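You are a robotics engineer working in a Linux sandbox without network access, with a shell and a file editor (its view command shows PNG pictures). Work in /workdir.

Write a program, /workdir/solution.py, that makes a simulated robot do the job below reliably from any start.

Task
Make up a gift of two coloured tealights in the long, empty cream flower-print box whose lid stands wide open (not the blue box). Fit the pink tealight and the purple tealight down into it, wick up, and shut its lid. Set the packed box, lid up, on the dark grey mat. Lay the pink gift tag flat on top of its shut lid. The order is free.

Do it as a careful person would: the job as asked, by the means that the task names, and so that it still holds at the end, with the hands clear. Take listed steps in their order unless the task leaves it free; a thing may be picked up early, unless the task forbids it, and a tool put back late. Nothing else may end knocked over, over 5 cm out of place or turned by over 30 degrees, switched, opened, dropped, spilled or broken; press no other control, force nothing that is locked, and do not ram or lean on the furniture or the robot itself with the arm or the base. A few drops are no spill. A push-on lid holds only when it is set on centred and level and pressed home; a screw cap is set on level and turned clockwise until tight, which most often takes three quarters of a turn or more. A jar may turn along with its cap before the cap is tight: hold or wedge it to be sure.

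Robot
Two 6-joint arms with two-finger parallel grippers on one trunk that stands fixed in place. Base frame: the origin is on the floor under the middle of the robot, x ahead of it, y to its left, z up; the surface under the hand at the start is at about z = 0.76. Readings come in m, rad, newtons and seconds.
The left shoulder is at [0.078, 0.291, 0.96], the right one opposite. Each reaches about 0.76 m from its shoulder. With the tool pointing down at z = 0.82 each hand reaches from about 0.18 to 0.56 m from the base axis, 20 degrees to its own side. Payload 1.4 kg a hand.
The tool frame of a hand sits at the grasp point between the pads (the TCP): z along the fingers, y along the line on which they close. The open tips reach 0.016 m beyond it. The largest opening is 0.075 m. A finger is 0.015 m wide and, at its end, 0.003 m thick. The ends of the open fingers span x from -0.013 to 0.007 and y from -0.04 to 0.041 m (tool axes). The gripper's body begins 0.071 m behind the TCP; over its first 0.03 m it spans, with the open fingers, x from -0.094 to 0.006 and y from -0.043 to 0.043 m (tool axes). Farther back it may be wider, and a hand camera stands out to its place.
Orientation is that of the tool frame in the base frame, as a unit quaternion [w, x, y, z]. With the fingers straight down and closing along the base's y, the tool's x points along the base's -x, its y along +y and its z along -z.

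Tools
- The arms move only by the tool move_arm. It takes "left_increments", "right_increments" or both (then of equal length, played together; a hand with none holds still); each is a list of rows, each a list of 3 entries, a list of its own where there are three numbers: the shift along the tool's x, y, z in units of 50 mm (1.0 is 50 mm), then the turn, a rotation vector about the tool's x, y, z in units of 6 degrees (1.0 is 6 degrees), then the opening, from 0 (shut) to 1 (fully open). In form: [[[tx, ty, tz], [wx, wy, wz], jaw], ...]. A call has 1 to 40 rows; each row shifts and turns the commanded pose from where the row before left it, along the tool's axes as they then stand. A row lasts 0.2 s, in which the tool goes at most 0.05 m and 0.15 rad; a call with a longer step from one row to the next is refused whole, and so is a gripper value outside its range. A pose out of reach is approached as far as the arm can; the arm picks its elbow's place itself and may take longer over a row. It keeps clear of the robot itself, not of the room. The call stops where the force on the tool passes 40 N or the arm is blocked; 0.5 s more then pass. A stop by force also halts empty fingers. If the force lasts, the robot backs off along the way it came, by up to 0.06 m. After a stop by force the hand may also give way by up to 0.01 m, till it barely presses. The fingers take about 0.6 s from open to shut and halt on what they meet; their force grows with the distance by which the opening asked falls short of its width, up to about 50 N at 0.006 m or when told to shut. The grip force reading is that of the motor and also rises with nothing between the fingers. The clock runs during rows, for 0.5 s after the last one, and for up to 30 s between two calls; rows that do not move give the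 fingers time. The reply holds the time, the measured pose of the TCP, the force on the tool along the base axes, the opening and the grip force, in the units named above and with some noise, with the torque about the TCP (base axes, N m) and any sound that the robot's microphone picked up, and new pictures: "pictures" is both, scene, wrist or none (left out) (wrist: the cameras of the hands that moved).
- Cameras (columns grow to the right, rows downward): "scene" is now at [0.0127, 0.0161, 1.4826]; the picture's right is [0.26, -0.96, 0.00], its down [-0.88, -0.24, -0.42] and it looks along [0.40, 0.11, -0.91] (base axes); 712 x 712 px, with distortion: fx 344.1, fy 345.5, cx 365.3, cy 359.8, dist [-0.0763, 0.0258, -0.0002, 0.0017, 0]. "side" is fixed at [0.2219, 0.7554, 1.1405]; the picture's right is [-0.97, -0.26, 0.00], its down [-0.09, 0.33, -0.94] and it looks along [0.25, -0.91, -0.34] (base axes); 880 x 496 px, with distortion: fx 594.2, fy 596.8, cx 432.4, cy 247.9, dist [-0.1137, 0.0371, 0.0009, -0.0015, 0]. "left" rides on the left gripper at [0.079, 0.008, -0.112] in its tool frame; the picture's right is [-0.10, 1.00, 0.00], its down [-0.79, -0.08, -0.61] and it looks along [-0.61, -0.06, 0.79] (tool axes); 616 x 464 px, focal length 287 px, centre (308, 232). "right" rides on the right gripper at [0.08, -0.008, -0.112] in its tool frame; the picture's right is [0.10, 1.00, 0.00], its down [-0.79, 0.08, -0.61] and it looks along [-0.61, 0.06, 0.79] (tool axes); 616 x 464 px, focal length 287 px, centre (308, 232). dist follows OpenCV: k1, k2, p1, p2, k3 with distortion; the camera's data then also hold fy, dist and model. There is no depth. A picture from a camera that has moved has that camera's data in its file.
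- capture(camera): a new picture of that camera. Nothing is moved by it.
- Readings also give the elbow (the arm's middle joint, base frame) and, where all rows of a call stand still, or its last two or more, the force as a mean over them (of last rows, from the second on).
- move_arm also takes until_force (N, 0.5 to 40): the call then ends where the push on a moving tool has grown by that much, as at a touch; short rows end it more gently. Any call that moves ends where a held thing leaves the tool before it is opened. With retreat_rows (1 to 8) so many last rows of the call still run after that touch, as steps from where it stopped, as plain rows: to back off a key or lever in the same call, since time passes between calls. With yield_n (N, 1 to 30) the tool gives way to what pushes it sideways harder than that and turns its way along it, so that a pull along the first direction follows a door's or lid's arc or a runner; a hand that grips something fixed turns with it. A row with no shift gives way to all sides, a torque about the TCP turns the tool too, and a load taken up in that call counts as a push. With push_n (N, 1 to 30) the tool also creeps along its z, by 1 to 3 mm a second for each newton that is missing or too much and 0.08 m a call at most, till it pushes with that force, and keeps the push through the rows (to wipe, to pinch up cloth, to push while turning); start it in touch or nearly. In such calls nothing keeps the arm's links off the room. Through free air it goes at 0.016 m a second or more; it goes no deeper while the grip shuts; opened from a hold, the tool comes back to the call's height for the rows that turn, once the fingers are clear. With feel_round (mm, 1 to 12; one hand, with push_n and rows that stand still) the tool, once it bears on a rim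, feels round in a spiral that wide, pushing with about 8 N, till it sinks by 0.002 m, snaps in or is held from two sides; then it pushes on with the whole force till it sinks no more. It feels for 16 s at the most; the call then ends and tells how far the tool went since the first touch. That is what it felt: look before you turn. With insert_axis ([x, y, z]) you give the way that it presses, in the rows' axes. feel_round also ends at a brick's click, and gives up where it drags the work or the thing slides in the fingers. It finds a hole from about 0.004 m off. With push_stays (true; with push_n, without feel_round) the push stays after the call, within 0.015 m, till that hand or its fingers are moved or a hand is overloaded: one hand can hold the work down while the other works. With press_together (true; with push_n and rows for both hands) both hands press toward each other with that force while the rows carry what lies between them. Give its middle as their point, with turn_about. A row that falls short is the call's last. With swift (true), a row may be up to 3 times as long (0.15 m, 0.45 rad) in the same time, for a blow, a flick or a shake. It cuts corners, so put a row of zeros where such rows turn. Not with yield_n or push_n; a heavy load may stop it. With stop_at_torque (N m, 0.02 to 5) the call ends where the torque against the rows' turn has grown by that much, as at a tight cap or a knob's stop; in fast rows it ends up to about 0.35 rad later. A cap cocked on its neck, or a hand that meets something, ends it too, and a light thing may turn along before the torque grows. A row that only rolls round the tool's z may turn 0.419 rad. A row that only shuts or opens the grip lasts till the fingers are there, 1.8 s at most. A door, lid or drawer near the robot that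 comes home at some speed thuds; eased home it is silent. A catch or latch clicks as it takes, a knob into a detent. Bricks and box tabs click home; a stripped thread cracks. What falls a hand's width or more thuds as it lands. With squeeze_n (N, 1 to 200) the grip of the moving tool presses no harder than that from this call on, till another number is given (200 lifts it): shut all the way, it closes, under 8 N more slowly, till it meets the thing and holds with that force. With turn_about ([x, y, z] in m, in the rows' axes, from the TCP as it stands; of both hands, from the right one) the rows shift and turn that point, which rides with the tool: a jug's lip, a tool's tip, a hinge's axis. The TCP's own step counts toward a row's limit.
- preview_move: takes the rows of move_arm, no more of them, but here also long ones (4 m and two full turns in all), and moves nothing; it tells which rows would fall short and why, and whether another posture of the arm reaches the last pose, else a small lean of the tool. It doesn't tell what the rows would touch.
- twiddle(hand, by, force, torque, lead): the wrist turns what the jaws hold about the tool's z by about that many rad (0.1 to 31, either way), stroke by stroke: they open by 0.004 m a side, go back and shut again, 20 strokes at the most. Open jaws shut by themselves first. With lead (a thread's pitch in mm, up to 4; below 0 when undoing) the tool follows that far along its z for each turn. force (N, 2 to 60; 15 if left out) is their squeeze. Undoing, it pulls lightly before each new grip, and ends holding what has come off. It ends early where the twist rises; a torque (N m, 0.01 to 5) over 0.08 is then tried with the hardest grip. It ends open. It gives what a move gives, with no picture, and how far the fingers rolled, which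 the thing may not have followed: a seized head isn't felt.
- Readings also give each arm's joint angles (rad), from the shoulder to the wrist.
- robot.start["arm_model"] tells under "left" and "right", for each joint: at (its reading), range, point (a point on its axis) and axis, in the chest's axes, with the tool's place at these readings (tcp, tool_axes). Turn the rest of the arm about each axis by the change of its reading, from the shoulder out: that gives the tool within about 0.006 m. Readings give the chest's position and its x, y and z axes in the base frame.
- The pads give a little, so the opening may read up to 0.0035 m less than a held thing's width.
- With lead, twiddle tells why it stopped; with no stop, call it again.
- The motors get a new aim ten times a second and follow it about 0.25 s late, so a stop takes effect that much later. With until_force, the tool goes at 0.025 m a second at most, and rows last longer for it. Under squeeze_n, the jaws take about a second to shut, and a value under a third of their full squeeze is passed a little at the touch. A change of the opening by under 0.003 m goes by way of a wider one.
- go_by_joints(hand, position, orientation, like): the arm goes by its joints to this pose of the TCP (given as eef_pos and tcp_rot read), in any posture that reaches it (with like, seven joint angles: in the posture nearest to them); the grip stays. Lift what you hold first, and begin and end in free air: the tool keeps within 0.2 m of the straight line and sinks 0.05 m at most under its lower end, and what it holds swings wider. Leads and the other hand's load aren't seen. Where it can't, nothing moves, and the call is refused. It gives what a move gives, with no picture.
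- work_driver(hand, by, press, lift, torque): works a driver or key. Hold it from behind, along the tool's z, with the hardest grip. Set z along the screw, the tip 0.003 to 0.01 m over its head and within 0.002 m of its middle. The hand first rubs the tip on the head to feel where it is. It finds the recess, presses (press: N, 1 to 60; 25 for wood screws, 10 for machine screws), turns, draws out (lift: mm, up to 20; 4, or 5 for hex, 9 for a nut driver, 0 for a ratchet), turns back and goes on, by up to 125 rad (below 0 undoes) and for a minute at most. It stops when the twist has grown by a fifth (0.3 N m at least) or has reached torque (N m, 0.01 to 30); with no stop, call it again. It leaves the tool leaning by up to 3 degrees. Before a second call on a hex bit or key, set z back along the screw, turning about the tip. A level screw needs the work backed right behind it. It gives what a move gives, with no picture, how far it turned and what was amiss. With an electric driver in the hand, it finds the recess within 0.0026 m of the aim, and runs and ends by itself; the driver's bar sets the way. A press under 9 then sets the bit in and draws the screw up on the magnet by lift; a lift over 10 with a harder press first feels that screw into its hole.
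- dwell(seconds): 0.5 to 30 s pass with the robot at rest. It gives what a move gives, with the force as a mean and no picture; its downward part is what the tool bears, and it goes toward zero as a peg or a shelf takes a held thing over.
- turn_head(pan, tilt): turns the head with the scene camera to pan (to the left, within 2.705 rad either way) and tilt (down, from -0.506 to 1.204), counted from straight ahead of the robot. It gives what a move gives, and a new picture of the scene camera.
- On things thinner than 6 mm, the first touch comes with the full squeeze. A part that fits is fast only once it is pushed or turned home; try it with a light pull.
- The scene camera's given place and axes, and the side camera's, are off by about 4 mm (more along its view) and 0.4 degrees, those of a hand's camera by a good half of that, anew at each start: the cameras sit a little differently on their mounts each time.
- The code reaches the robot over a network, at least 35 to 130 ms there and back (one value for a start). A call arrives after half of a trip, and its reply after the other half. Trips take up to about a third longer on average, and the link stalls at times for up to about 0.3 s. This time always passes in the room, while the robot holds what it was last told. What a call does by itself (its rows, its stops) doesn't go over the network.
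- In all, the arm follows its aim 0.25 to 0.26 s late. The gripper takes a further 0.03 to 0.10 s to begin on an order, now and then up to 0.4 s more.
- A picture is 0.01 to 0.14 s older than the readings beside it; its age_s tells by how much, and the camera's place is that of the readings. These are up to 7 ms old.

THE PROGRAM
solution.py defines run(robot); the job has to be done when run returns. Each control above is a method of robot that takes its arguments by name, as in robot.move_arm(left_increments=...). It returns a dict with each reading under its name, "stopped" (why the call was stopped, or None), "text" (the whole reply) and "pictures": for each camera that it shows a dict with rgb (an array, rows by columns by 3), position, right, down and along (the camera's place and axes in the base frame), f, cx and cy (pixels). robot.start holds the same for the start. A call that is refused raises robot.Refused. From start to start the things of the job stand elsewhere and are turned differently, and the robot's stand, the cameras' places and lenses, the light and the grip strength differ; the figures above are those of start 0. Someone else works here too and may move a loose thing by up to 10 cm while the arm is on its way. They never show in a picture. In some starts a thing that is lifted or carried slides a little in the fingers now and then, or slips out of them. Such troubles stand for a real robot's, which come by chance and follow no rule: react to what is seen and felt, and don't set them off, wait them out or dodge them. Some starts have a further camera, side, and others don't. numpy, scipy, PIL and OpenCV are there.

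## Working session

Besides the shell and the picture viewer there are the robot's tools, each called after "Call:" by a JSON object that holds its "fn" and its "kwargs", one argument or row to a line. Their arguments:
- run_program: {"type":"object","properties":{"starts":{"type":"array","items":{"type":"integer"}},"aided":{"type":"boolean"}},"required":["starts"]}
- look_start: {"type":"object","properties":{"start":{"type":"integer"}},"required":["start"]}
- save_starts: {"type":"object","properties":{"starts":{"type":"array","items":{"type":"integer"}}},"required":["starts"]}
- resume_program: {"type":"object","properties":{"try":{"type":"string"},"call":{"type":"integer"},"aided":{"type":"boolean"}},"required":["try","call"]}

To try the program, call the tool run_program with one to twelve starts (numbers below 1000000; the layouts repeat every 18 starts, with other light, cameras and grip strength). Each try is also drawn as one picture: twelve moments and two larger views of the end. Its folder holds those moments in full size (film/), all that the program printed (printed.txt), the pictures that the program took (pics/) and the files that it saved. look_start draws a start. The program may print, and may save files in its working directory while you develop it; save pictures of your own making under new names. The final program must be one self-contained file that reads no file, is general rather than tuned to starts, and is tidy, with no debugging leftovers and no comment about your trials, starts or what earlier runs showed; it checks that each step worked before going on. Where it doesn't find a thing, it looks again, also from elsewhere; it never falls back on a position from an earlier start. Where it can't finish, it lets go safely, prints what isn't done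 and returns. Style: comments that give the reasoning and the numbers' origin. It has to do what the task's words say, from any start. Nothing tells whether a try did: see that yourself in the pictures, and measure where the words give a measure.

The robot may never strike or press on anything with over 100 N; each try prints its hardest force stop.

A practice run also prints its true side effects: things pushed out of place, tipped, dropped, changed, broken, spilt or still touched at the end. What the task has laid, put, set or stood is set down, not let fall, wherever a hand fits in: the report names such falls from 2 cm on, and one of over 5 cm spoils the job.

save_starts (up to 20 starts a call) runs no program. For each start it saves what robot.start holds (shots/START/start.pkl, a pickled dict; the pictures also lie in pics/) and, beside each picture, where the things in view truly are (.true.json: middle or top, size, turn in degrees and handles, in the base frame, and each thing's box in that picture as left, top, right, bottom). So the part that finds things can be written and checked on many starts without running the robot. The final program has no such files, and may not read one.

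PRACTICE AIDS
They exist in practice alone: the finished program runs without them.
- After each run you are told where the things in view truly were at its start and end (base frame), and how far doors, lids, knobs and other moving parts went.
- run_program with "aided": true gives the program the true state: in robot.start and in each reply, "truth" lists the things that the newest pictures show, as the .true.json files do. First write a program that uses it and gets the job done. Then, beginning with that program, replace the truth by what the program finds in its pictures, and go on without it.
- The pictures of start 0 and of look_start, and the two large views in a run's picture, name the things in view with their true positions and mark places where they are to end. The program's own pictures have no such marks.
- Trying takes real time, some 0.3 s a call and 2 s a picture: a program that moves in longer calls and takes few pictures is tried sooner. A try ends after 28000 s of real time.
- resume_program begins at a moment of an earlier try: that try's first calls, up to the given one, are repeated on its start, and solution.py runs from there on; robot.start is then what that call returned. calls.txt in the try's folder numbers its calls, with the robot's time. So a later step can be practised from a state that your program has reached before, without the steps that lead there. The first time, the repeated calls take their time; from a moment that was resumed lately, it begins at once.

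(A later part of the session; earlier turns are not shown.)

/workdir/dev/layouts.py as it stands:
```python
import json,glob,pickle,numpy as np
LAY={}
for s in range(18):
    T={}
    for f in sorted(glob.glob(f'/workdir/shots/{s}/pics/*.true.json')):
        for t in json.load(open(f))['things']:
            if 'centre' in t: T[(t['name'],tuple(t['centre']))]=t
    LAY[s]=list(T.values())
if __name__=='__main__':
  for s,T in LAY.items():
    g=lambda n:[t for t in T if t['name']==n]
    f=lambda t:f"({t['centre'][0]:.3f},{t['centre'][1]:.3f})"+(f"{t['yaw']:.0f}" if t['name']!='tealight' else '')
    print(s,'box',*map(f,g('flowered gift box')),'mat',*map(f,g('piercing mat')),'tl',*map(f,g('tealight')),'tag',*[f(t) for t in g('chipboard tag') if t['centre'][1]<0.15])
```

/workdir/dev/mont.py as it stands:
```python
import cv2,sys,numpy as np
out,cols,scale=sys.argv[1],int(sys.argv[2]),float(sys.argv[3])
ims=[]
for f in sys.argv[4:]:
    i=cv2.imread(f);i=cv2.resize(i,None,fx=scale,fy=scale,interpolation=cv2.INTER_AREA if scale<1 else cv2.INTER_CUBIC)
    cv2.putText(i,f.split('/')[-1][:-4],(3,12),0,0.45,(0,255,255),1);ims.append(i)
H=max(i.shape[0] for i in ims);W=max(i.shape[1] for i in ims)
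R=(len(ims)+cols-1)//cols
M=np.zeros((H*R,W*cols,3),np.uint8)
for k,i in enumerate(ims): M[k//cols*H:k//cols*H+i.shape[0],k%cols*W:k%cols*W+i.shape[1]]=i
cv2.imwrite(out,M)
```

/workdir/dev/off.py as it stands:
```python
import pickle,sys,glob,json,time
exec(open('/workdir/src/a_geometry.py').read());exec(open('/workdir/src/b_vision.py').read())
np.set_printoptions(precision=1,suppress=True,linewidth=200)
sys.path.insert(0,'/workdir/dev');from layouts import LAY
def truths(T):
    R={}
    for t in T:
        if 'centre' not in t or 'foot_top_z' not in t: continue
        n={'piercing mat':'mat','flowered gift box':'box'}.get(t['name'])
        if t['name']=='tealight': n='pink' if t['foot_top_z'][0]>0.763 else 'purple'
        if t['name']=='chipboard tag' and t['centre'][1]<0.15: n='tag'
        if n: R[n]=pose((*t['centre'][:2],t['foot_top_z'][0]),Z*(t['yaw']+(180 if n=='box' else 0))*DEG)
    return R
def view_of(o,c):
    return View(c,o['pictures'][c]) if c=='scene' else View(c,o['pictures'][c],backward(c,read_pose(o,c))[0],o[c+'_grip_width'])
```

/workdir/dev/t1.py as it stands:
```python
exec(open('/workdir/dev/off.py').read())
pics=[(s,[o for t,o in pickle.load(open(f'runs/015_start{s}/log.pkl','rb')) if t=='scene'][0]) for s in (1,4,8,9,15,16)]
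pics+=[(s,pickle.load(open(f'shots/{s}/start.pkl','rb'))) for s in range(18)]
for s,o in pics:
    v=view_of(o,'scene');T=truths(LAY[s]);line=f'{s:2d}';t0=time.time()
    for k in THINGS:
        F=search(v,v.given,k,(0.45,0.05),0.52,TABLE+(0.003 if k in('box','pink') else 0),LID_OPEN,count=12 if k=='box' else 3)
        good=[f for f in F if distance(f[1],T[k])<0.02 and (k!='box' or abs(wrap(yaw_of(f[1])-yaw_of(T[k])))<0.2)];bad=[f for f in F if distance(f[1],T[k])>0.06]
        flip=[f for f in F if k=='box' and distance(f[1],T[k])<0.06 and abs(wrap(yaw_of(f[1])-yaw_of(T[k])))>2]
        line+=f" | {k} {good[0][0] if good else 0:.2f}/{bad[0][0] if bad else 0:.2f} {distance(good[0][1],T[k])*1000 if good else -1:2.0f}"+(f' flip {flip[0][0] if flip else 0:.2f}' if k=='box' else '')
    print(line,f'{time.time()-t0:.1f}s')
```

```bash
cd /workdir && ls && ls src runs && cat src/a_geometry.py
```

```text
dev
mk.sh
pics
runs
shots
solution.py
src
start0
summ.py
v
runs:
002_start0
003_start0
003_start13
004_start0
005_start0
006_start0
007_start0
008_start0
009_start0
010_start0
011_start0
012_start0
013_start0
014_start13
015_start1
015_start15
015_start16
015_start4
015_start8
015_start9
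016_start0

src:
a_geometry.py
b_vision.py
"""Make up the gift: box on the mat, two tealights in it, lid shut, tag on top.

The order is free, so the open box goes to the mat first. There the hands can stand nearly
upright for the fine work, and the packed box need not be carried.

The arms' readings are some degrees off. One Kalman filter therefore estimates the arms' errors
together with the places of the things, from the things' edges in every picture. Each step looks
first, acts, and is judged by a new picture; what has slipped or was moved is sought again.

Lengths are in metres and angles in radians. A pose is a 4 x 4 matrix.
"""
import copy
import itertools
import math
from collections import namedtuple

import cv2
import numpy as np

DEG = math.pi / 180
X, Y, Z = np.eye(3)

# Heights and sizes of the things, measured on the desk.
TABLE = 0.760
PAD = 0.005                         # the grid pad's thickness
MAT = (0.125, 0.100, 0.009)
TAG = (0.090, 0.050, 0.001)
BOX = (0.162, 0.040, 0.019)
WALL = 0.001
LID_WIDTH, FLAP = 0.0395, 0.012     # the tuck flap hangs square from the lid's free edge
HINGE = np.array([0, -0.0195, 0.020])   # box axes: x along it, y to its front, z up from its foot
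LID_OPEN = 122 * DEG                # "wide open"; its stop is at 135 degrees
LIGHT_RADIUS, LIGHT_HEIGHT = 0.018, 0.015
WAX_RADIUS = 0.0175
LIGHTS = ("pink", "purple")
THINGS = ("mat", "box", "tag") + LIGHTS

# The arms, from robot.start["arm_model"], in the form that has a closed inverse.
SIDES = {"left": 1, "right": -1}
SHOULDER_OUT, UPPER_ARM, WRIST_LINK = 0.020, 0.264, 0.074
FOREARM, FOREARM_BEND = math.hypot(0.060, 0.245), math.atan2(0.060, 0.245)
WRIST_TO_TCP = np.array([0.044, 0, 0.1663])
JOINT_LOW = np.array([-2.5, -1.536, 0.035, -1.536, -1.535, -2.059])
JOINT_HIGH = np.array([2.5, 2.059, 3.054, 1.536, 1.535, 2.059])
TIP = 0.016                         # the fingertips reach this far beyond the TCP
FULL_OPENING = 0.075


# ---------------------------------------------------------------------------------------------
# Geometry and kinematics
# ---------------------------------------------------------------------------------------------

def pose(shift=(0, 0, 0), turn=(0, 0, 0)):
    """The pose with this position and this rotation vector."""
    result = np.eye(4)
    result[:3, :3] = cv2.Rodrigues(np.array(turn, float))[0]
    result[:3, 3] = shift
    return result


def inverse(frame):
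    result = np.eye(4)
    result[:3, :3] = frame[:3, :3].T
    result[:3, 3] = -frame[:3, 3] @ frame[:3, :3]
    return result


def apply(frame, points):
    return np.asarray(points, float) @ frame[:3, :3].T + frame[:3, 3]


def shifted(frame, shift):
    """The same axes, moved by a shift in the base frame."""
    result = frame.copy()
    result[:3, 3] += shift
    return result


def turn_of(frame):
    return cv2.Rodrigues(np.ascontiguousarray(frame[:3, :3]))[0].ravel()


def yaw_of(frame):
    return math.atan2(frame[1, 0], frame[0, 0])


def tilt_of(frame):
    return math.acos(min(1.0, max(-1.0, frame[2, 2])))


def wrap(angle, period=2 * math.pi):
    return (angle + period / 2) % period - period / 2


def distance(a, b):
    """Between two poses, seen from above."""
    return math.hypot(*(a[:2, 3] - b[:2, 3]))


def hand_pose(tip, yaw, lean):
    """The tool with its fingertips' middle at tip.

    At yaw 0 the jaws close along y and the camera is on the side of -x. With a positive lean
    the fingers point away from the camera's side.
    """
    return pose(tip, Z * yaw) @ pose(turn=Y * (math.pi - lean)) @ pose(-Z * TIP)


def shoulder(side):
    return np.array([0.06, 0.3 * SIDES[side], 0.96])


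def forward(side, q):
    """The tool's pose at the joint angles swing, shoulder, elbow, pitch, side tilt and roll."""
    slopes = np.array([q[1], q[1] + q[2] - FOREARM_BEND, q[1] + q[2] + q[3]])
    links = np.array([UPPER_ARM, FOREARM, WRIST_LINK])
    wrist = pose((SHOULDER_OUT + links @ np.sin(slopes), 0, links @ np.cos(slopes)), Y * slopes[2])
    hand = pose(turn=X * q[4]) @ pose(turn=Z * q[5]) @ pose(WRIST_TO_TCP)
    return pose(shoulder(side), Z * q[0]) @ wrist @ hand


def backward(side, tool):
    """The joint angles for a tool pose, and how much farther the arm could stretch."""
    wrist = apply(tool, -WRIST_TO_TCP) - shoulder(side)
    swing = math.atan2(wrist[1], wrist[0])
    axes = pose(turn=-Z * swing) @ tool
    slope = math.atan2(axes[0, 2], axes[2, 2]) % (2 * math.pi)
    out = math.hypot(wrist[0], wrist[1]) - SHOULDER_OUT - WRIST_LINK * math.sin(slope)
    up = wrist[2] - WRIST_LINK * math.cos(slope)
    span = math.hypot(out, up)
    cosine = (span ** 2 - UPPER_ARM ** 2 - FOREARM ** 2) / (2 * UPPER_ARM * FOREARM)
    bend = math.acos(min(1.0, max(-1.0, cosine)))
    lift = math.atan2(out, up) - math.atan2(FOREARM * math.sin(bend),
                                            UPPER_ARM + FOREARM * math.cos(bend))
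    elbow = bend + FOREARM_BEND
    q = np.array([swing, lift, elbow, slope - lift - elbow,
                  math.asin(min(1.0, max(-1.0, -axes[1, 2]))), math.atan2(axes[1, 0], axes[1, 1])])
    return q, UPPER_ARM + FOREARM - span


def read_pose(reply, side):
    w, *axis = reply[side + "_tcp_rot"]
    size = np.linalg.norm(axis)
    return pose(reply[side + "_eef_pos"], np.array(axis) * 2 * math.atan2(size, w) / max(size, 1e-9))
```

```bash
cd /workdir && cat src/b_vision.py
```

```text
# ---------------------------------------------------------------------------------------------
# What the things look like. A thing's frame is at the middle of its foot.
# ---------------------------------------------------------------------------------------------

def lid_frame(angle):
    """In the box's frame. The lid lies along its own y; its flaps hang along -z."""
    return pose(HINGE, X * angle)


def outline(kind, eye):
    """The straight edges of a thing as (from, to, on_lid).

    eye is the camera in the thing's frame. All but the box's edges run anticlockwise as seen
    from above, so that the thing lies to their left.
    """
    if kind in LIGHTS:
        angles = np.linspace(0, 2 * math.pi, 33)
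        # Corners a little outside the circle put each chord's middle on it.
        radius = WAX_RADIUS / math.cos(math.pi / 32)
        ring = [(radius * math.cos(a), radius * math.sin(a), LIGHT_HEIGHT) for a in angles]
        return [(a, b, False) for a, b in zip(ring, ring[1:])]
    length, width, height = {"mat": MAT, "tag": TAG, "box": (BOX[0] - WALL, BOX[1] - WALL, BOX[2])}[kind]
    corners = np.array([(1, -1, 0), (1, 1, 0), (-1, 1, 0), (-1, -1, 0)]) * (length / 2, width / 2, 0)
    edges = []
    for a, b in zip(corners, np.roll(corners, -1, axis=0)):
        along = (b - a) / np.linalg.norm(b - a)
        side_seen = (eye - a) @ np.cross(along, Z) > 0
        if kind == "mat":                       # dark all over, so only its silhouette shows
            rise = 0 if side_seen else height
            edges.append((a + Z * rise, b + Z * rise, False))
        elif kind == "tag":                     # two of its corners are clipped by 12 mm
            edges.append((a + along * 0.013 + Z * height, b - along * 0.013 + Z * height, False))
        else:
            edges.append((a + Z * height, b + Z * height, False))
            if side_seen:
                out = np.cross(along, Z) * WALL / 2
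                edges.append((a + out, b + out, False))
    if kind == "box":
        end = length / 2
        edges += [((-end, LID_WIDTH, 0), (end, LID_WIDTH, 0), True),
                  ((0.008 - end, LID_WIDTH - WALL, -FLAP), (end - 0.008, LID_WIDTH - WALL, -FLAP), True),
                  ((end, 0, 0), (end, LID_WIDTH, 0), True), ((-end, 0, 0), (-end, LID_WIDTH, 0), True)]
    return edges


def sample_edges(edges, spacing):
    """Points along edges, the edges' directions there, and which points ride on the lid."""
    points, directions, on_lid = [], [], []
    for a, b, moves in edges:
        a, b = np.array(a, float), np.array(b, float)
        length = np.linalg.norm(b - a)
        count = max(1, round(length / spacing))
        points += [a + (b - a) * (i + 0.5) / count for i in range(count)]
        directions += [(b - a) / length] * count
        on_lid += [moves] * count
    return np.array(points), np.array(directions), np.array(on_lid)


def with_lid(points, on_lid, angle):
    return np.where(on_lid[:, None], apply(lid_frame(angle), points), points)


def blocks(kind, lid):
    """A thing as solid blocks (frame, half sizes), for telling what hides what."""
    if kind in LIGHTS:      # three narrow blocks, turned against each other, stand for the disc
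        half = (LIGHT_RADIUS, LIGHT_RADIUS / 2, LIGHT_HEIGHT / 2)
        return [(pose(Z * half[2], Z * a * DEG), half) for a in (0, 60, 120)]
    if kind != "box":
        half = np.array(MAT if kind == "mat" else TAG) / 2
        return [(pose(Z * half[2]), half)]
    a, b, c, thin = (BOX[0] - WALL) / 2, (BOX[1] - WALL) / 2, BOX[2] / 2, 1e-4
    result = [(pose(), (a, b, thin)),
              (lid_frame(lid) @ pose(Y * LID_WIDTH / 2), (a, LID_WIDTH / 2, thin)),
              (lid_frame(lid) @ pose((0, LID_WIDTH - WALL, -FLAP / 2)), (a, thin, FLAP / 2))]
    for sign in (1, -1):
        result += [(pose((0, sign * b, c)), (a, thin, c)), (pose((sign * a, 0, c)), (thin, b, c))]
    return result


def behind(frame, half, eye, points):
    """Which points a block hides from the eye. A point on the block's near face is not hidden."""
    eye, points = apply(inverse(frame), eye), apply(inverse(frame), points)
    rays = points - eye + 1e-12
    crossings = np.stack([(-np.array(half) - eye) / rays, (np.array(half) - eye) / rays])
    enter, leave = crossings.min(axis=0).max(axis=1), crossings.max(axis=0).min(axis=1)
    return (enter < leave) & (enter > 0) & ((1 - enter) * np.linalg.norm(rays, axis=1) > 0.003)


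def finger_outline(opening):
    """The silhouette of both fingertips in the tool's frame, as the hand's camera shows it."""
    edges = []
    for sign in (1, -1):
        corners = [(x, sign * (opening / 2 + y), z) for x, y, z in FINGER_CORNERS][::sign]
        edges += [(a, b, False) for a, b in zip(corners, corners[1:])]
    return edges


FINGER_CORNERS = ((-0.0135, 0, 0.003), (-0.004, 0, 0.0155), (0.006, 0, 0.016), (0.006, 0.002, 0.016),
                  (0.006, 0.007, 0.0))


def ramp(value, zero, one):
    return np.clip((value - zero) / (one - zero), 0, 1)


class View:
    """One picture, with the arm's joint readings and opening if a hand's camera took it."""

    def __init__(self, camera, picture, q=None, opening=None):
        self.camera, self.q, self.opening = camera, q, opening
        self.given = np.eye(4)
        self.given[:3] = np.column_stack([picture[k] for k in ("right", "down", "along", "position")])
        self.focal = np.array([picture["f"], picture.get("fy", picture["f"])])
        self.centre = np.array([picture["cx"], picture["cy"]]) - 0.5    # to pixel middles
        self.lens = picture.get("dist", np.zeros(5))
        self.rgb = cv2.GaussianBlur(np.asarray(picture["rgb"], np.float32), (0, 0), 0.7)
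        self.clear = np.ones(self.rgb.shape[:2], np.float32)
        if q is not None:
            self.hide_gripper()
        self.weigh_colours()

    def hide_gripper(self):
        """The fingers and the body, traced in the hand's picture with a margin of some pixels."""
        half = self.opening / FULL_OPENING
        for sign in (1, -1):
            finger = [(76 * half - 18, 174), (76 * half + 22, 174), (160 * half + 110, 300),
                      (160 * half + 110, 464), (60 * half - 22, 464)]
            cv2.fillPoly(self.clear, [np.int32([(308 + sign * u, v) for u, v in finger])], 0)
        self.clear[310:, 80:540] = 0

    def weigh_colours(self):
        """Log brightness, redness and blueness against the white desk.

        That takes out each camera's exposure and cast. The desk is what is bright, and of that
        the less blue part, since the grid pad is lavender.
        """
        logs = np.log(self.rgb + 6)
        planes = np.dstack([logs.mean(axis=2), logs[..., 0] - logs[..., 1], logs[..., 2] - logs[..., 1]])
        x, y = np.meshgrid(np.arange(0.15, 0.75, 0.008), np.arange(-0.55, 0.55, 0.008))
        pixels = self.project(self.given, np.column_stack([x.ravel(), y.ravel(), x.ravel() * 0 + TABLE]))
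        desk = self.pick(planes, pixels)[self.pick(self.clear, pixels) > 0.99]
        if len(desk) < 50:
            desk = planes[::4, ::4].reshape(-1, 3)
        desk = desk[desk[:, 0] >= np.percentile(desk[:, 0], 55)]
        white = np.median(desk[:, 0]), np.median(desk[:, 1]), np.percentile(desk[:, 2], 35)
        self.bright, self.red, self.blue = np.moveaxis(planes - np.float32(white), 2, 0)

    def project(self, camera_pose, points):
        local = apply(inverse(camera_pose), points)
        flat = local[..., :2] / np.maximum(local[..., 2:], 1e-3)
        x, y = flat[..., 0], flat[..., 1]
        k1, k2, p1, p2, k3 = self.lens
        r2 = np.minimum(x * x + y * y, 4)       # the lens model holds only within the picture
        scale = 1 + r2 * (k1 + r2 * (k2 + r2 * k3)) + 2 * (p1 * y + p2 * x)
        return np.stack([x * scale + p2 * r2, y * scale + p1 * r2], axis=-1) * self.focal + self.centre

    @staticmethod
    def pick(image, pixels):
        """The image's values at these pixels; 0 outside it."""
        grid = np.float32(np.clip(pixels, -9, 9999))
        values = cv2.remap(image, grid.reshape(-1, grid.shape[-2], 2), None, cv2.INTER_LINEAR)
        return values.reshape(grid.shape[:-1] + image.shape[2:])

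    def likeness(self, kind):
        """From 0 to 1, how well each pixel has the thing's colour.

        Measured (bright, red, blue): mat (-0.8, -0.06, 0.05), pink wax (0, 0.14, 0.08), tag
        (0, 0.19, 0.08), purple wax (-0.15, 0.03, 0.16), the box's flap (-0.2, 0.06, -0.07).
        Not wanted: grid pad (0, -0.02, 0.05), peach paper (-0.1, 0.09, -0.07), and the pink ink
        pad, which is far redder. Shade darkens the wax and deepens its colour.
        """
        bright, red, blue = self.bright, self.red, self.blue
        if kind == "mat":
            like = (ramp(bright, -0.4, -0.55) * ramp(bright, -1.6, -1.3) * ramp(blue - red, 0, 0.04)
                    * ramp(red, -0.25, -0.17))
        elif kind == "purple":
            like = ramp(blue, 0.07, 0.11) * ramp(red, -0.04, -0.01) * ramp(blue - red, 0.02, 0.06)
        elif kind == "box":
            like = ramp(red - blue, 0.02, 0.07) * ramp(red - blue, 0.35, 0.25) * ramp(red, -0.03, 0)
        else:
            like = (ramp(red, 0.05, 0.09) * ramp(red, 0.45, 0.35) * ramp(blue, -0.03, 0.01)
                    * ramp(red - blue, -0.03, 0.01))
        return np.float32(like * (1 if kind == "mat" else ramp(bright, -1.3, -1.0)) * self.clear)

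    def find_edges(self, kind, pixels, normals, reach):
        """How far along each normal the best edge lies, within reach pixels; NaN if there is none.

        The normals point into the thing, which is darker, redder or bluer than what is round it.
        The box is seen against all sorts of things, so there any change of colour counts.
        """
        steps = np.arange(-reach - 1, reach + 1.01, 0.25)
        lines = pixels[:, None] + steps[None, :, None] * normals[:, None]
        grey = self.rgb.mean(axis=2)
        image = {"box": self.rgb, "mat": -grey, "fingers": -grey,
                 "purple": self.rgb[..., 2] - self.rgb[..., 1]}.get(kind, self.rgb[..., 0] - self.rgb[..., 1])
        profile = self.pick(np.ascontiguousarray(image), lines)
        slope = profile[:, 4:] - profile[:, :-4]                # grey levels per pixel
        if kind == "box":
            slope = np.sqrt((slope ** 2).mean(axis=2))
        steps = steps[2:-2]
        peak = (slope[:, 1:-1] >= slope[:, :-2]) & (slope[:, 1:-1] > slope[:, 2:])
        steps, slope = steps[1:-1], slope[:, 1:-1] * peak
        best = (slope * (1 - 0.5 * (steps / (reach + 1)) ** 2)).argmax(axis=1)
        least = {"mat": 10, "fingers": 10, "box": 4}.get(kind, 2.5)     # well over the grain
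        return np.where(slope[np.arange(len(best)), best] > least, steps[best], np.nan)


def search(view, camera_pose, kind, centre, reach, foot, lid, count=3):
    """The likeliest places (score, pose) of an upright thing within reach of centre.

    The picture is laid out flat at the heights of the thing's template points; the template is
    then tried at every cell and heading. Coloured things are that colour inside and not round
    about. The box is its long edges, and a flap of plain cream card, which no other box has.
    """
    step, margin = (0.0025 if reach > 0.2 else 0.0015), 0.11
    pad = round(margin / step)
    size = 2 * round(reach / step) + 1
    ticks = (np.arange(size + 2 * pad) - pad - size // 2) * step
    cells = np.dstack(np.meshgrid(centre[0] + ticks, centre[1] + ticks, indexing="ij"))
    like, layers = view.likeness(kind), {}

    def layer(height):
        if height not in layers:
            pixels = view.project(camera_pose, np.dstack([cells, np.full(cells.shape[:2], foot + height)]))
            grey = cv2.GaussianBlur(view.pick(view.bright, pixels), (0, 0), 0.6)
            seen = cv2.erode(view.pick(view.clear, pixels), np.ones((5, 5)))
            layers[height] = view.pick(like, pixels), [g * seen for g in np.gradient(grey)]
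        return layers[height]

    template = []       # point, what counts there (0: colour, 1: edge along x, 2: along y), weight
    if kind == "box":
        end, side, tip = BOX[0] / 2, BOX[1] / 2, apply(lid_frame(lid), Y * LID_WIDTH)
        flap = apply(lid_frame(lid), (0, LID_WIDTH, -FLAP))
        for x in np.linspace(-0.072, 0.072, 10):
            template += [(point + X * x, 1, 0.015) for point in (Y * side + Z * BOX[2], tip, flap)]
            template += [(X * x + HINGE, 1, 0.005), (X * x + (tip + flap) / 2, 0, 0.02)]
        for x in (-end, end):
            template += [((x, y, BOX[2]), 2, 0.03) for y in (-0.01, 0.002, 0.014)]
            template += [(X * x + (tip + flap) / 2, 2, 0.06), (X * x * 1.15 + (tip + flap) / 2, 0, -0.06)]
            template += [(point + X * x * 1.15, 1, -0.03) for point in (Y * side + Z * BOX[2], tip)]
        headings = np.arange(0, 360, 3) * DEG
    elif kind in LIGHTS:
        for a in np.arange(12) * 30 * DEG:
            template += [((r * math.cos(a), r * math.sin(a), LIGHT_HEIGHT), 0, weight / 12)
                         for r, weight in ((0.007, 0.4), (0.0135, 0.6), (0.025, -1.3))]
        headings = [0.0]
    else:
        length, width, height = MAT if kind == "mat" else TAG
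        for grow, weight in ((-0.016, 0.35), (-0.005, 0.65), (0.006, -1.0)):
            corners = np.array([(1, -1), (1, 1), (-1, 1), (-1, -1)]) * (length / 2 + grow, width / 2 + grow)
            corners = np.column_stack([corners, [height] * 4])
            ring = sample_edges([(a, b, False) for a, b in zip(corners, np.roll(corners, -1, axis=0))], 0.02)[0]
            template += [(point, 0, weight / len(ring)) for point in ring]
        headings = np.arange(0, 180, 4) * DEG

    best, best_heading = np.full((size, size), -1, np.float32), np.zeros((size, size))
    for heading in headings:
        cos, sin, maps = math.cos(heading), math.sin(heading), {}
        score = np.zeros((size, size), np.float32)
        for (x, y, z), what, weight in template:
            key = round(z, 3), what
            if key not in maps:
                colour, (gx, gy) = layer(key[0])
                if what:    # a clean edge changes by 0.08 a cell or more across and not along
                    across, along = np.abs(gy * cos - gx * sin), np.abs(gx * cos + gy * sin)
                    colour = np.clip((across - along if what == 1 else along - across) / 0.08, 0, 1)
                maps[key] = colour
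            i, j = pad + round((x * cos - y * sin) / step), pad + round((x * sin + y * cos) / step)
            score += weight * maps[key][i:i + size, j:j + size]
        best_heading[score > best] = heading
        best = np.maximum(best, score)
    found = []
    for _ in range(count):
        i, j = np.unravel_index(best.argmax(), best.shape)
        found.append((float(best[i, j]), pose((*cells[i + pad, j + pad], foot), Z * best_heading[i, j])))
        cv2.circle(best, (int(j), int(i)), round(0.008 / step if kind == "box" else 0.02 / step), -1, -1)
    return found


# ---------------------------------------------------------------------------------------------
# The filter: the arms' errors, the cameras' mounts and the things' poses in one state
# ---------------------------------------------------------------------------------------------

# Spreads before anything is seen. Arm: six joint offsets (the tool is "2 to 6 degrees" off), the
# shoulder's shift and tilt, the sag of three joints under the arm's weight, and a last shift and
# turn for the play in the gears, which holds only near one posture.
ARM_SPREAD = [0.03] * 6 + [0.006] * 3 + [0.015] * 2 + [0.012] * 3 + [0.0008] * 3 + [0.004] * 3
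PLAY = slice(14, 20)
MOUNT_SPREAD = {"scene": [0.004, 0.004, 0.006] + [0.007] * 3,
                "left": [0.002] * 3 + [0.003] * 3, "right": [0.002] * 3 + [0.003] * 3}

Fit = namedtuple("Fit", "world support seen surprise")


class World:
    """What is believed. A thing's state is a small shift and turn from its anchor, and a lid angle."""

    def __init__(self):
        parts = {("arm", side): ARM_SPREAD for side in SIDES}
        parts.update({("mount", camera): spread for camera, spread in MOUNT_SPREAD.items()})
        parts.update({name: [0] * 7 for name in THINGS})
        self.index, start = {}, 0
        for key, spread in parts.items():
            self.index[key] = np.arange(start, start + len(spread))
            start += len(spread)
        self.state = np.zeros(start)
        self.cov = np.diag(np.concatenate(list(parts.values())) ** 2)
        self.anchor = {}        # in the base frame; for a held thing in its holder's tool frame
        self.holder = {}
        self.last_q = {}

    def fork(self):
        return copy.deepcopy(self)

    def part(self, key):
        return self.state[self.index[key]]

    # ----- arms and cameras

    def joint_errors(self, side, q):
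        """Offsets, and sag in proportion to each joint's lever (0.3 m counts as one)."""
        errors = self.part(("arm", side))
        hand = 0.17 * math.sin(q[1] + q[2] + q[3])
        forearm = hand + FOREARM * math.sin(q[1] + q[2] - FOREARM_BEND)
        levers = np.array([forearm + UPPER_ARM * math.sin(q[1]) - 0.35, forearm - 0.2, hand]) / 0.3
        return errors[:6] + np.concatenate([[0], errors[11:14] * levers, [0, 0]])

    def shoulder_error(self, side):
        errors = self.part(("arm", side))
        return pose(shoulder(side) + errors[6:9], (*errors[9:11], 0)) @ pose(-shoulder(side))

    def play(self, side):
        errors = self.part(("arm", side))[PLAY]
        return pose(errors[:3], errors[3:])

    def tool(self, side, q):
        """Where the tool truly is at these readings."""
        return self.shoulder_error(side) @ forward(side, q + self.joint_errors(side, q)) @ self.play(side)

    def readings(self, side, tool):
        """The readings at which the tool truly has this pose, and the reach to spare."""
        q, spare = backward(side, inverse(self.shoulder_error(side)) @ tool @ inverse(self.play(side)))
        return q - self.joint_errors(side, q), spare

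    def camera(self, view):
        errors = self.part(("mount", view.camera))
        frame = view.given
        if view.q is not None:
            frame = self.tool(view.camera, view.q) @ inverse(forward(view.camera, view.q)) @ frame
        return frame @ pose(errors[:3], errors[3:])

    def note_posture(self, side, q):
        """The play is forgotten as the joints move on: most of it within half a radian."""
        keep = math.exp(-np.linalg.norm(q - self.last_q.get(side, q)) / 0.4)
        index = self.index["arm", side][PLAY]
        self.state[index] *= keep
        self.cov[index] *= keep
        self.cov[:, index] *= keep
        self.cov[index, index] += (1 - keep ** 2) * np.array(ARM_SPREAD[PLAY]) ** 2
        self.last_q[side] = q

    # ----- things

    def put(self, name, frame, spread, lid=None, holder=None):
        """Believe a thing to be at frame, give or take spread (shift, turn and lid, in its axes)."""
        index = self.index[name]
        self.state[index] = [0] * 6 + [self.lid if lid is None else lid]
        self.cov[index], self.cov[:, index] = 0, 0
        self.cov[index, index] = np.array(spread) ** 2
        self.anchor[name] = frame
        self.holder[name] = holder

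    def forget(self, name):
        self.anchor.pop(name, None)
        self.holder.pop(name, None)

    @property
    def lid(self):
        return self.part("box")[6]

    def hold(self, name):
        """A thing's pose in the frame of its anchor's parent: the base, or the tool that holds it."""
        state = self.part(name)
        return self.anchor[name] @ pose(state[:3], state[3:6])

    def thing(self, name):
        side = self.holder[name]
        return self.hold(name) if side is None else self.tool(side, self.last_q[side]) @ self.hold(name)

    def hidden(self, view, points, name):
        """Which of these points of one thing lie outside the picture or behind something."""
        camera = self.camera(view)
        result = view.pick(view.clear, view.project(camera, points)) < 0.99
        for other in self.anchor:
            if other != name or name == "box":
                for frame, half in blocks(other, self.lid):
                    grown = np.array(half) + (0 if other == name else (0.002, 0.002, 0))
                    result |= behind(self.thing(other) @ frame, grown, camera[:3, 3], points)
        return result

    def fit(self, view, name, reaches, start=None):
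        """Pull a copy of the belief onto a thing's edges (an iterated Kalman update).

        reaches are the ever shorter distances, in pixels, within which edges are sought. start
        is another pose of the thing to begin from. The result tells the share of the expected
        edge points that were found, how many those were, and how far the belief had to bend
        (squared, in standard deviations).
        """
        world = self.fork()
        active = [self.index["mount", view.camera]]
        if name != "fingers":
            active.append(self.index[name])
            if view.q is not None and self.holder[name] is None:
                active.append(self.index["arm", view.camera])
        active = np.concatenate(active)
        active = active[self.cov[active, active] > 0]
        if start is not None:
            offset = inverse(self.anchor[name]) @ start
            world.state[self.index[name][:6]] = *offset[:3, 3], *turn_of(offset)

        def frame():
            return world.tool(view.camera, view.q) if name == "fingers" else world.thing(name)

        def pixels(points, on_lid):
            return view.project(world.camera(view), apply(frame(), with_lid(points, on_lid, world.lid)))

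        if name == "fingers":
            points, directions, on_lid = sample_edges(finger_outline(view.opening), 0.0015)
        else:
            eye = apply(inverse(frame()), world.camera(view)[:3, 3])
            points, directions, on_lid = sample_edges(outline(name, eye), 0.004)
            seen = ~world.hidden(view, apply(frame(), with_lid(points, on_lid, world.lid)), name)
            points, directions, on_lid = points[seen], directions[seen], on_lid[seen]
        if len(points) < 10:
            return Fit(self, 0.0, len(points), 0.0)
        # Neighbouring points share their errors: all of them together count as some eight
        # measurements of 0.35 pixels each.
        variance = 0.35 ** 2 * len(points) / 8
        prior = self.cov[np.ix_(active, active)]
        for reach in reaches:
            here = pixels(points, on_lid)
            tangents = pixels(points + directions * 1e-4, on_lid) - here
            normals = tangents[:, ::-1] * (1, -1) / np.linalg.norm(tangents, axis=1)[:, None]
            gaps = view.find_edges(name, here, normals, reach)
            found = np.isfinite(gaps)
            targets = here + normals * np.nan_to_num(gaps)[:, None]
            slopes = np.zeros((len(points), len(active)))
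            for column, k in enumerate(active):
                world.state[k] += 1e-4
                slopes[:, column] = ((pixels(points, on_lid) - here) * normals).sum(axis=1) / 1e-4
                world.state[k] -= 1e-4
            aims = np.nan_to_num(gaps) + slopes @ (world.state - self.state)[active]
            misses = np.nan_to_num(gaps)
            for scale in (reach, reach / 2, reach / 3):     # stray edges lose their weight
                weights = found / variance / (1 + (misses / max(scale, 0.8)) ** 2) ** 2
                information = slopes.T @ (slopes * weights[:, None])
                system = np.eye(len(active)) + information @ prior
                pull = np.linalg.solve(system, slopes.T @ (weights * aims))
                misses = aims - slopes @ prior @ pull
            world.state = self.state + self.cov[:, active] @ pull
        world.cov = self.cov - self.cov[:, active] @ np.linalg.solve(system, information) @ self.cov[active]
        world.cov = (world.cov + world.cov.T) / 2
        misses = ((targets - pixels(points, on_lid)) * normals).sum(axis=1)
        return Fit(world, float(np.mean(found & (np.abs(misses) < 1.3))), len(points), pull @ prior @ pull)
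```

```bash
cd /workdir && cat off.py t1.py mont.py mk.sh; head -c 1500 layouts.py; echo; wc -l lib*.py e*.py
```

```text
#!/bin/sh
cat dev/lib0.py dev/cal.py dev/lib1.py dev/lib2.py dev/lib3.py dev/$1.py > solution.py

0 totalcat: off.py: No such file or directory
cat: t1.py: No such file or directory
cat: mont.py: No such file or directory
head: cannot open 'layouts.py' for reading: No such file or directory
wc: 'lib*.py': No such file or directory
wc: 'e*.py': No such file or directory
```

```bash
cd /workdir/dev && ls && cat off.py t1.py mont.py; head -c 1200 layouts.py; echo; wc -l *.py; cat ../summ.py
```

```text
cal.py
col.py
e1.py
e10.py
e11.py
e12.py
e13.py
e14.py
e15.py
e2.py
e3.py
e4.py
e5.py
e6.py
e7.py
e8.py
e9.py
fitkin.py
geo.py
kin0.py
layouts.py
lib0.py
lib1.py
lib2.py
lib3.py
mkcal.py
mont.py
off.py
t.py
t1.py
t2.py
t3.py
truepose.py
import pickle,sys,glob,json,time
exec(open('/workdir/src/a_geometry.py').read());exec(open('/workdir/src/b_vision.py').read())
np.set_printoptions(precision=1,suppress=True,linewidth=200)
sys.path.insert(0,'/workdir/dev');from layouts import LAY
def truths(T):
    R={}
    for t in T:
        if 'centre' not in t or 'foot_top_z' not in t: continue
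        n={'piercing mat':'mat','flowered gift box':'box'}.get(t['name'])
        if t['name']=='tealight': n='pink' if t['foot_top_z'][0]>0.763 else 'purple'
        if t['name']=='chipboard tag' and t['centre'][1]<0.15: n='tag'
        if n: R[n]=pose((*t['centre'][:2],t['foot_top_z'][0]),Z*(t['yaw']+(180 if n=='box' else 0))*DEG)
    return R
def view_of(o,c):
    return View(c,o['pictures'][c]) if c=='scene' else View(c,o['pictures'][c],backward(c,read_pose(o,c))[0],o[c+'_grip_width'])
exec(open('/workdir/dev/off.py').read())
pics=[(s,[o for t,o in pickle.load(open(f'runs/015_start{s}/log.pkl','rb')) if t=='scene'][0]) for s in (1,4,8,9,15,16)]
pics+=[(s,pickle.load(open(f'shots/{s}/start.pkl','rb'))) for s in range(18)]
for s,o in pics:
    v=view_of(o,'scene');T=truths(LAY[s]);line=f'{s:2d}';t0=time.time()
    for k in THINGS:
        F=search(v,v.given,k,(0.45,0.05),0.52,TABLE+(0.003 if k in('box','pink') else 0),LID_OPEN,count=12 if k=='box' else 3)
        good=[f for f in F if distance(f[1],T[k])<0.02 and (k!='box' or abs(wrap(yaw_of(f[1])-yaw_of(T[k])))<0.2)];bad=[f for f in F if distance(f[1],T[k])>0.06]
        flip=[f for f in F if k=='box' and distance(f[1],T[k])<0.06 and abs(wrap(yaw_of(f[1])-yaw_of(T[k])))>2]
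        line+=f" | {k} {good[0][0] if good else 0:.2f}/{bad[0][0] if bad else 0:.2f} {distance(good[0][1],T[k])*1000 if good else -1:2.0f}"+(f' flip {flip[0][0] if flip else 0:.2f}' if k=='box' else '')
    print(line,f'{time.time()-t0:.1f}s')
import cv2,sys,numpy as np
out,cols,scale=sys.argv[1],int(sys.argv[2]),float(sys.argv[3])
ims=[]
for f in sys.argv[4:]:
    i=cv2.imread(f);i=cv2.resize(i,None,fx=scale,fy=scale,interpolation=cv2.INTER_AREA if scale<1 else cv2.INTER_CUBIC)
    cv2.putText(i,f.split('/')[-1][:-4],(3,12),0,0.45,(0,255,255),1);ims.append(i)
H=max(i.shape[0] for i in ims);W=max(i.shape[1] for i in ims)
R=(len(ims)+cols-1)//cols
M=np.zeros((H*R,W*cols,3),np.uint8)
for k,i in enumerate(ims): M[k//cols*H:k//cols*H+i.shape[0],k%cols*W:k%cols*W+i.shape[1]]=i
cv2.imwrite(out,M)
import json,glob,pickle,numpy as np
LAY={}
for s in range(18):
    T={}
    for f in sorted(glob.glob(f'/workdir/shots/{s}/pics/*.true.json')):
        for t in json.load(open(f))['things']:
            if 'centre' in t: T[(t['name'],tuple(t['centre']))]=t
    LAY[s]=list(T.values())
if __name__=='__main__':
  for s,T in LAY.items():
    g=lambda n:[t for t in T if t['name']==n]
    f=lambda t:f"({t['centre'][0]:.3f},{t['centre'][1]:.3f})"+(f"{t['yaw']:.0f}" if t['name']!='tealight' else '')
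    print(s,'box',*map(f,g('flowered gift box')),'mat',*map(f,g('piercing mat')),'tl',*map(f,g('tealight')),'tag',*[f(t) for t in g('chipboard tag') if t['centre'][1]<0.15])

   22 cal.py
   39 col.py
   22 e1.py
   28 e10.py
   18 e11.py
   12 e12.py
   16 e13.py
   13 e14.py
    6 e15.py
   31 e2.py
   16 e3.py
   28 e4.py
   11 e5.py
   13 e6.py
   30 e7.py
   16 e8.py
   27 e9.py
   36 fitkin.py
   24 geo.py
   17 kin0.py
   13 layouts.py
   50 lib0.py
   34 lib1.py
   40 lib2.py
    8 lib3.py
   13 mkcal.py
   11 mont.py
   15 off.py
   20 t.py
   11 t1.py
    9 t2.py
   15 t3.py
   88 truepose.py
  752 total
import json,pickle,sys,glob
for s in map(int,sys.argv[1:]):
    d=pickle.load(open(f'shots/{s}/start.pkl','rb'))
    T={}
    for f in sorted(glob.glob(f'shots/{s}/pics/*.true.json')):
        for t in json.load(open(f))['things']:
            T[(t['name'],tuple(t.get('centre',t.get('top'))))]=t
    print('== ',s,list(d['pictures']),d['left_eef_pos'],d['right_eef_pos'],d['head pan, tilt'],d['chest position'])
    for k,t in T.items():
        if 'top' in t or k[0] in('ribbon','rubber stamp','powdered tag','peach paper sheet'): continue
        print('   ',k[0],k[1],t.get('size'),t.get('yaw'),t.get('foot_top_z',''), *( [t['pivot'],t['axis'],t['now']] if 'pivot' in t else []))
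```

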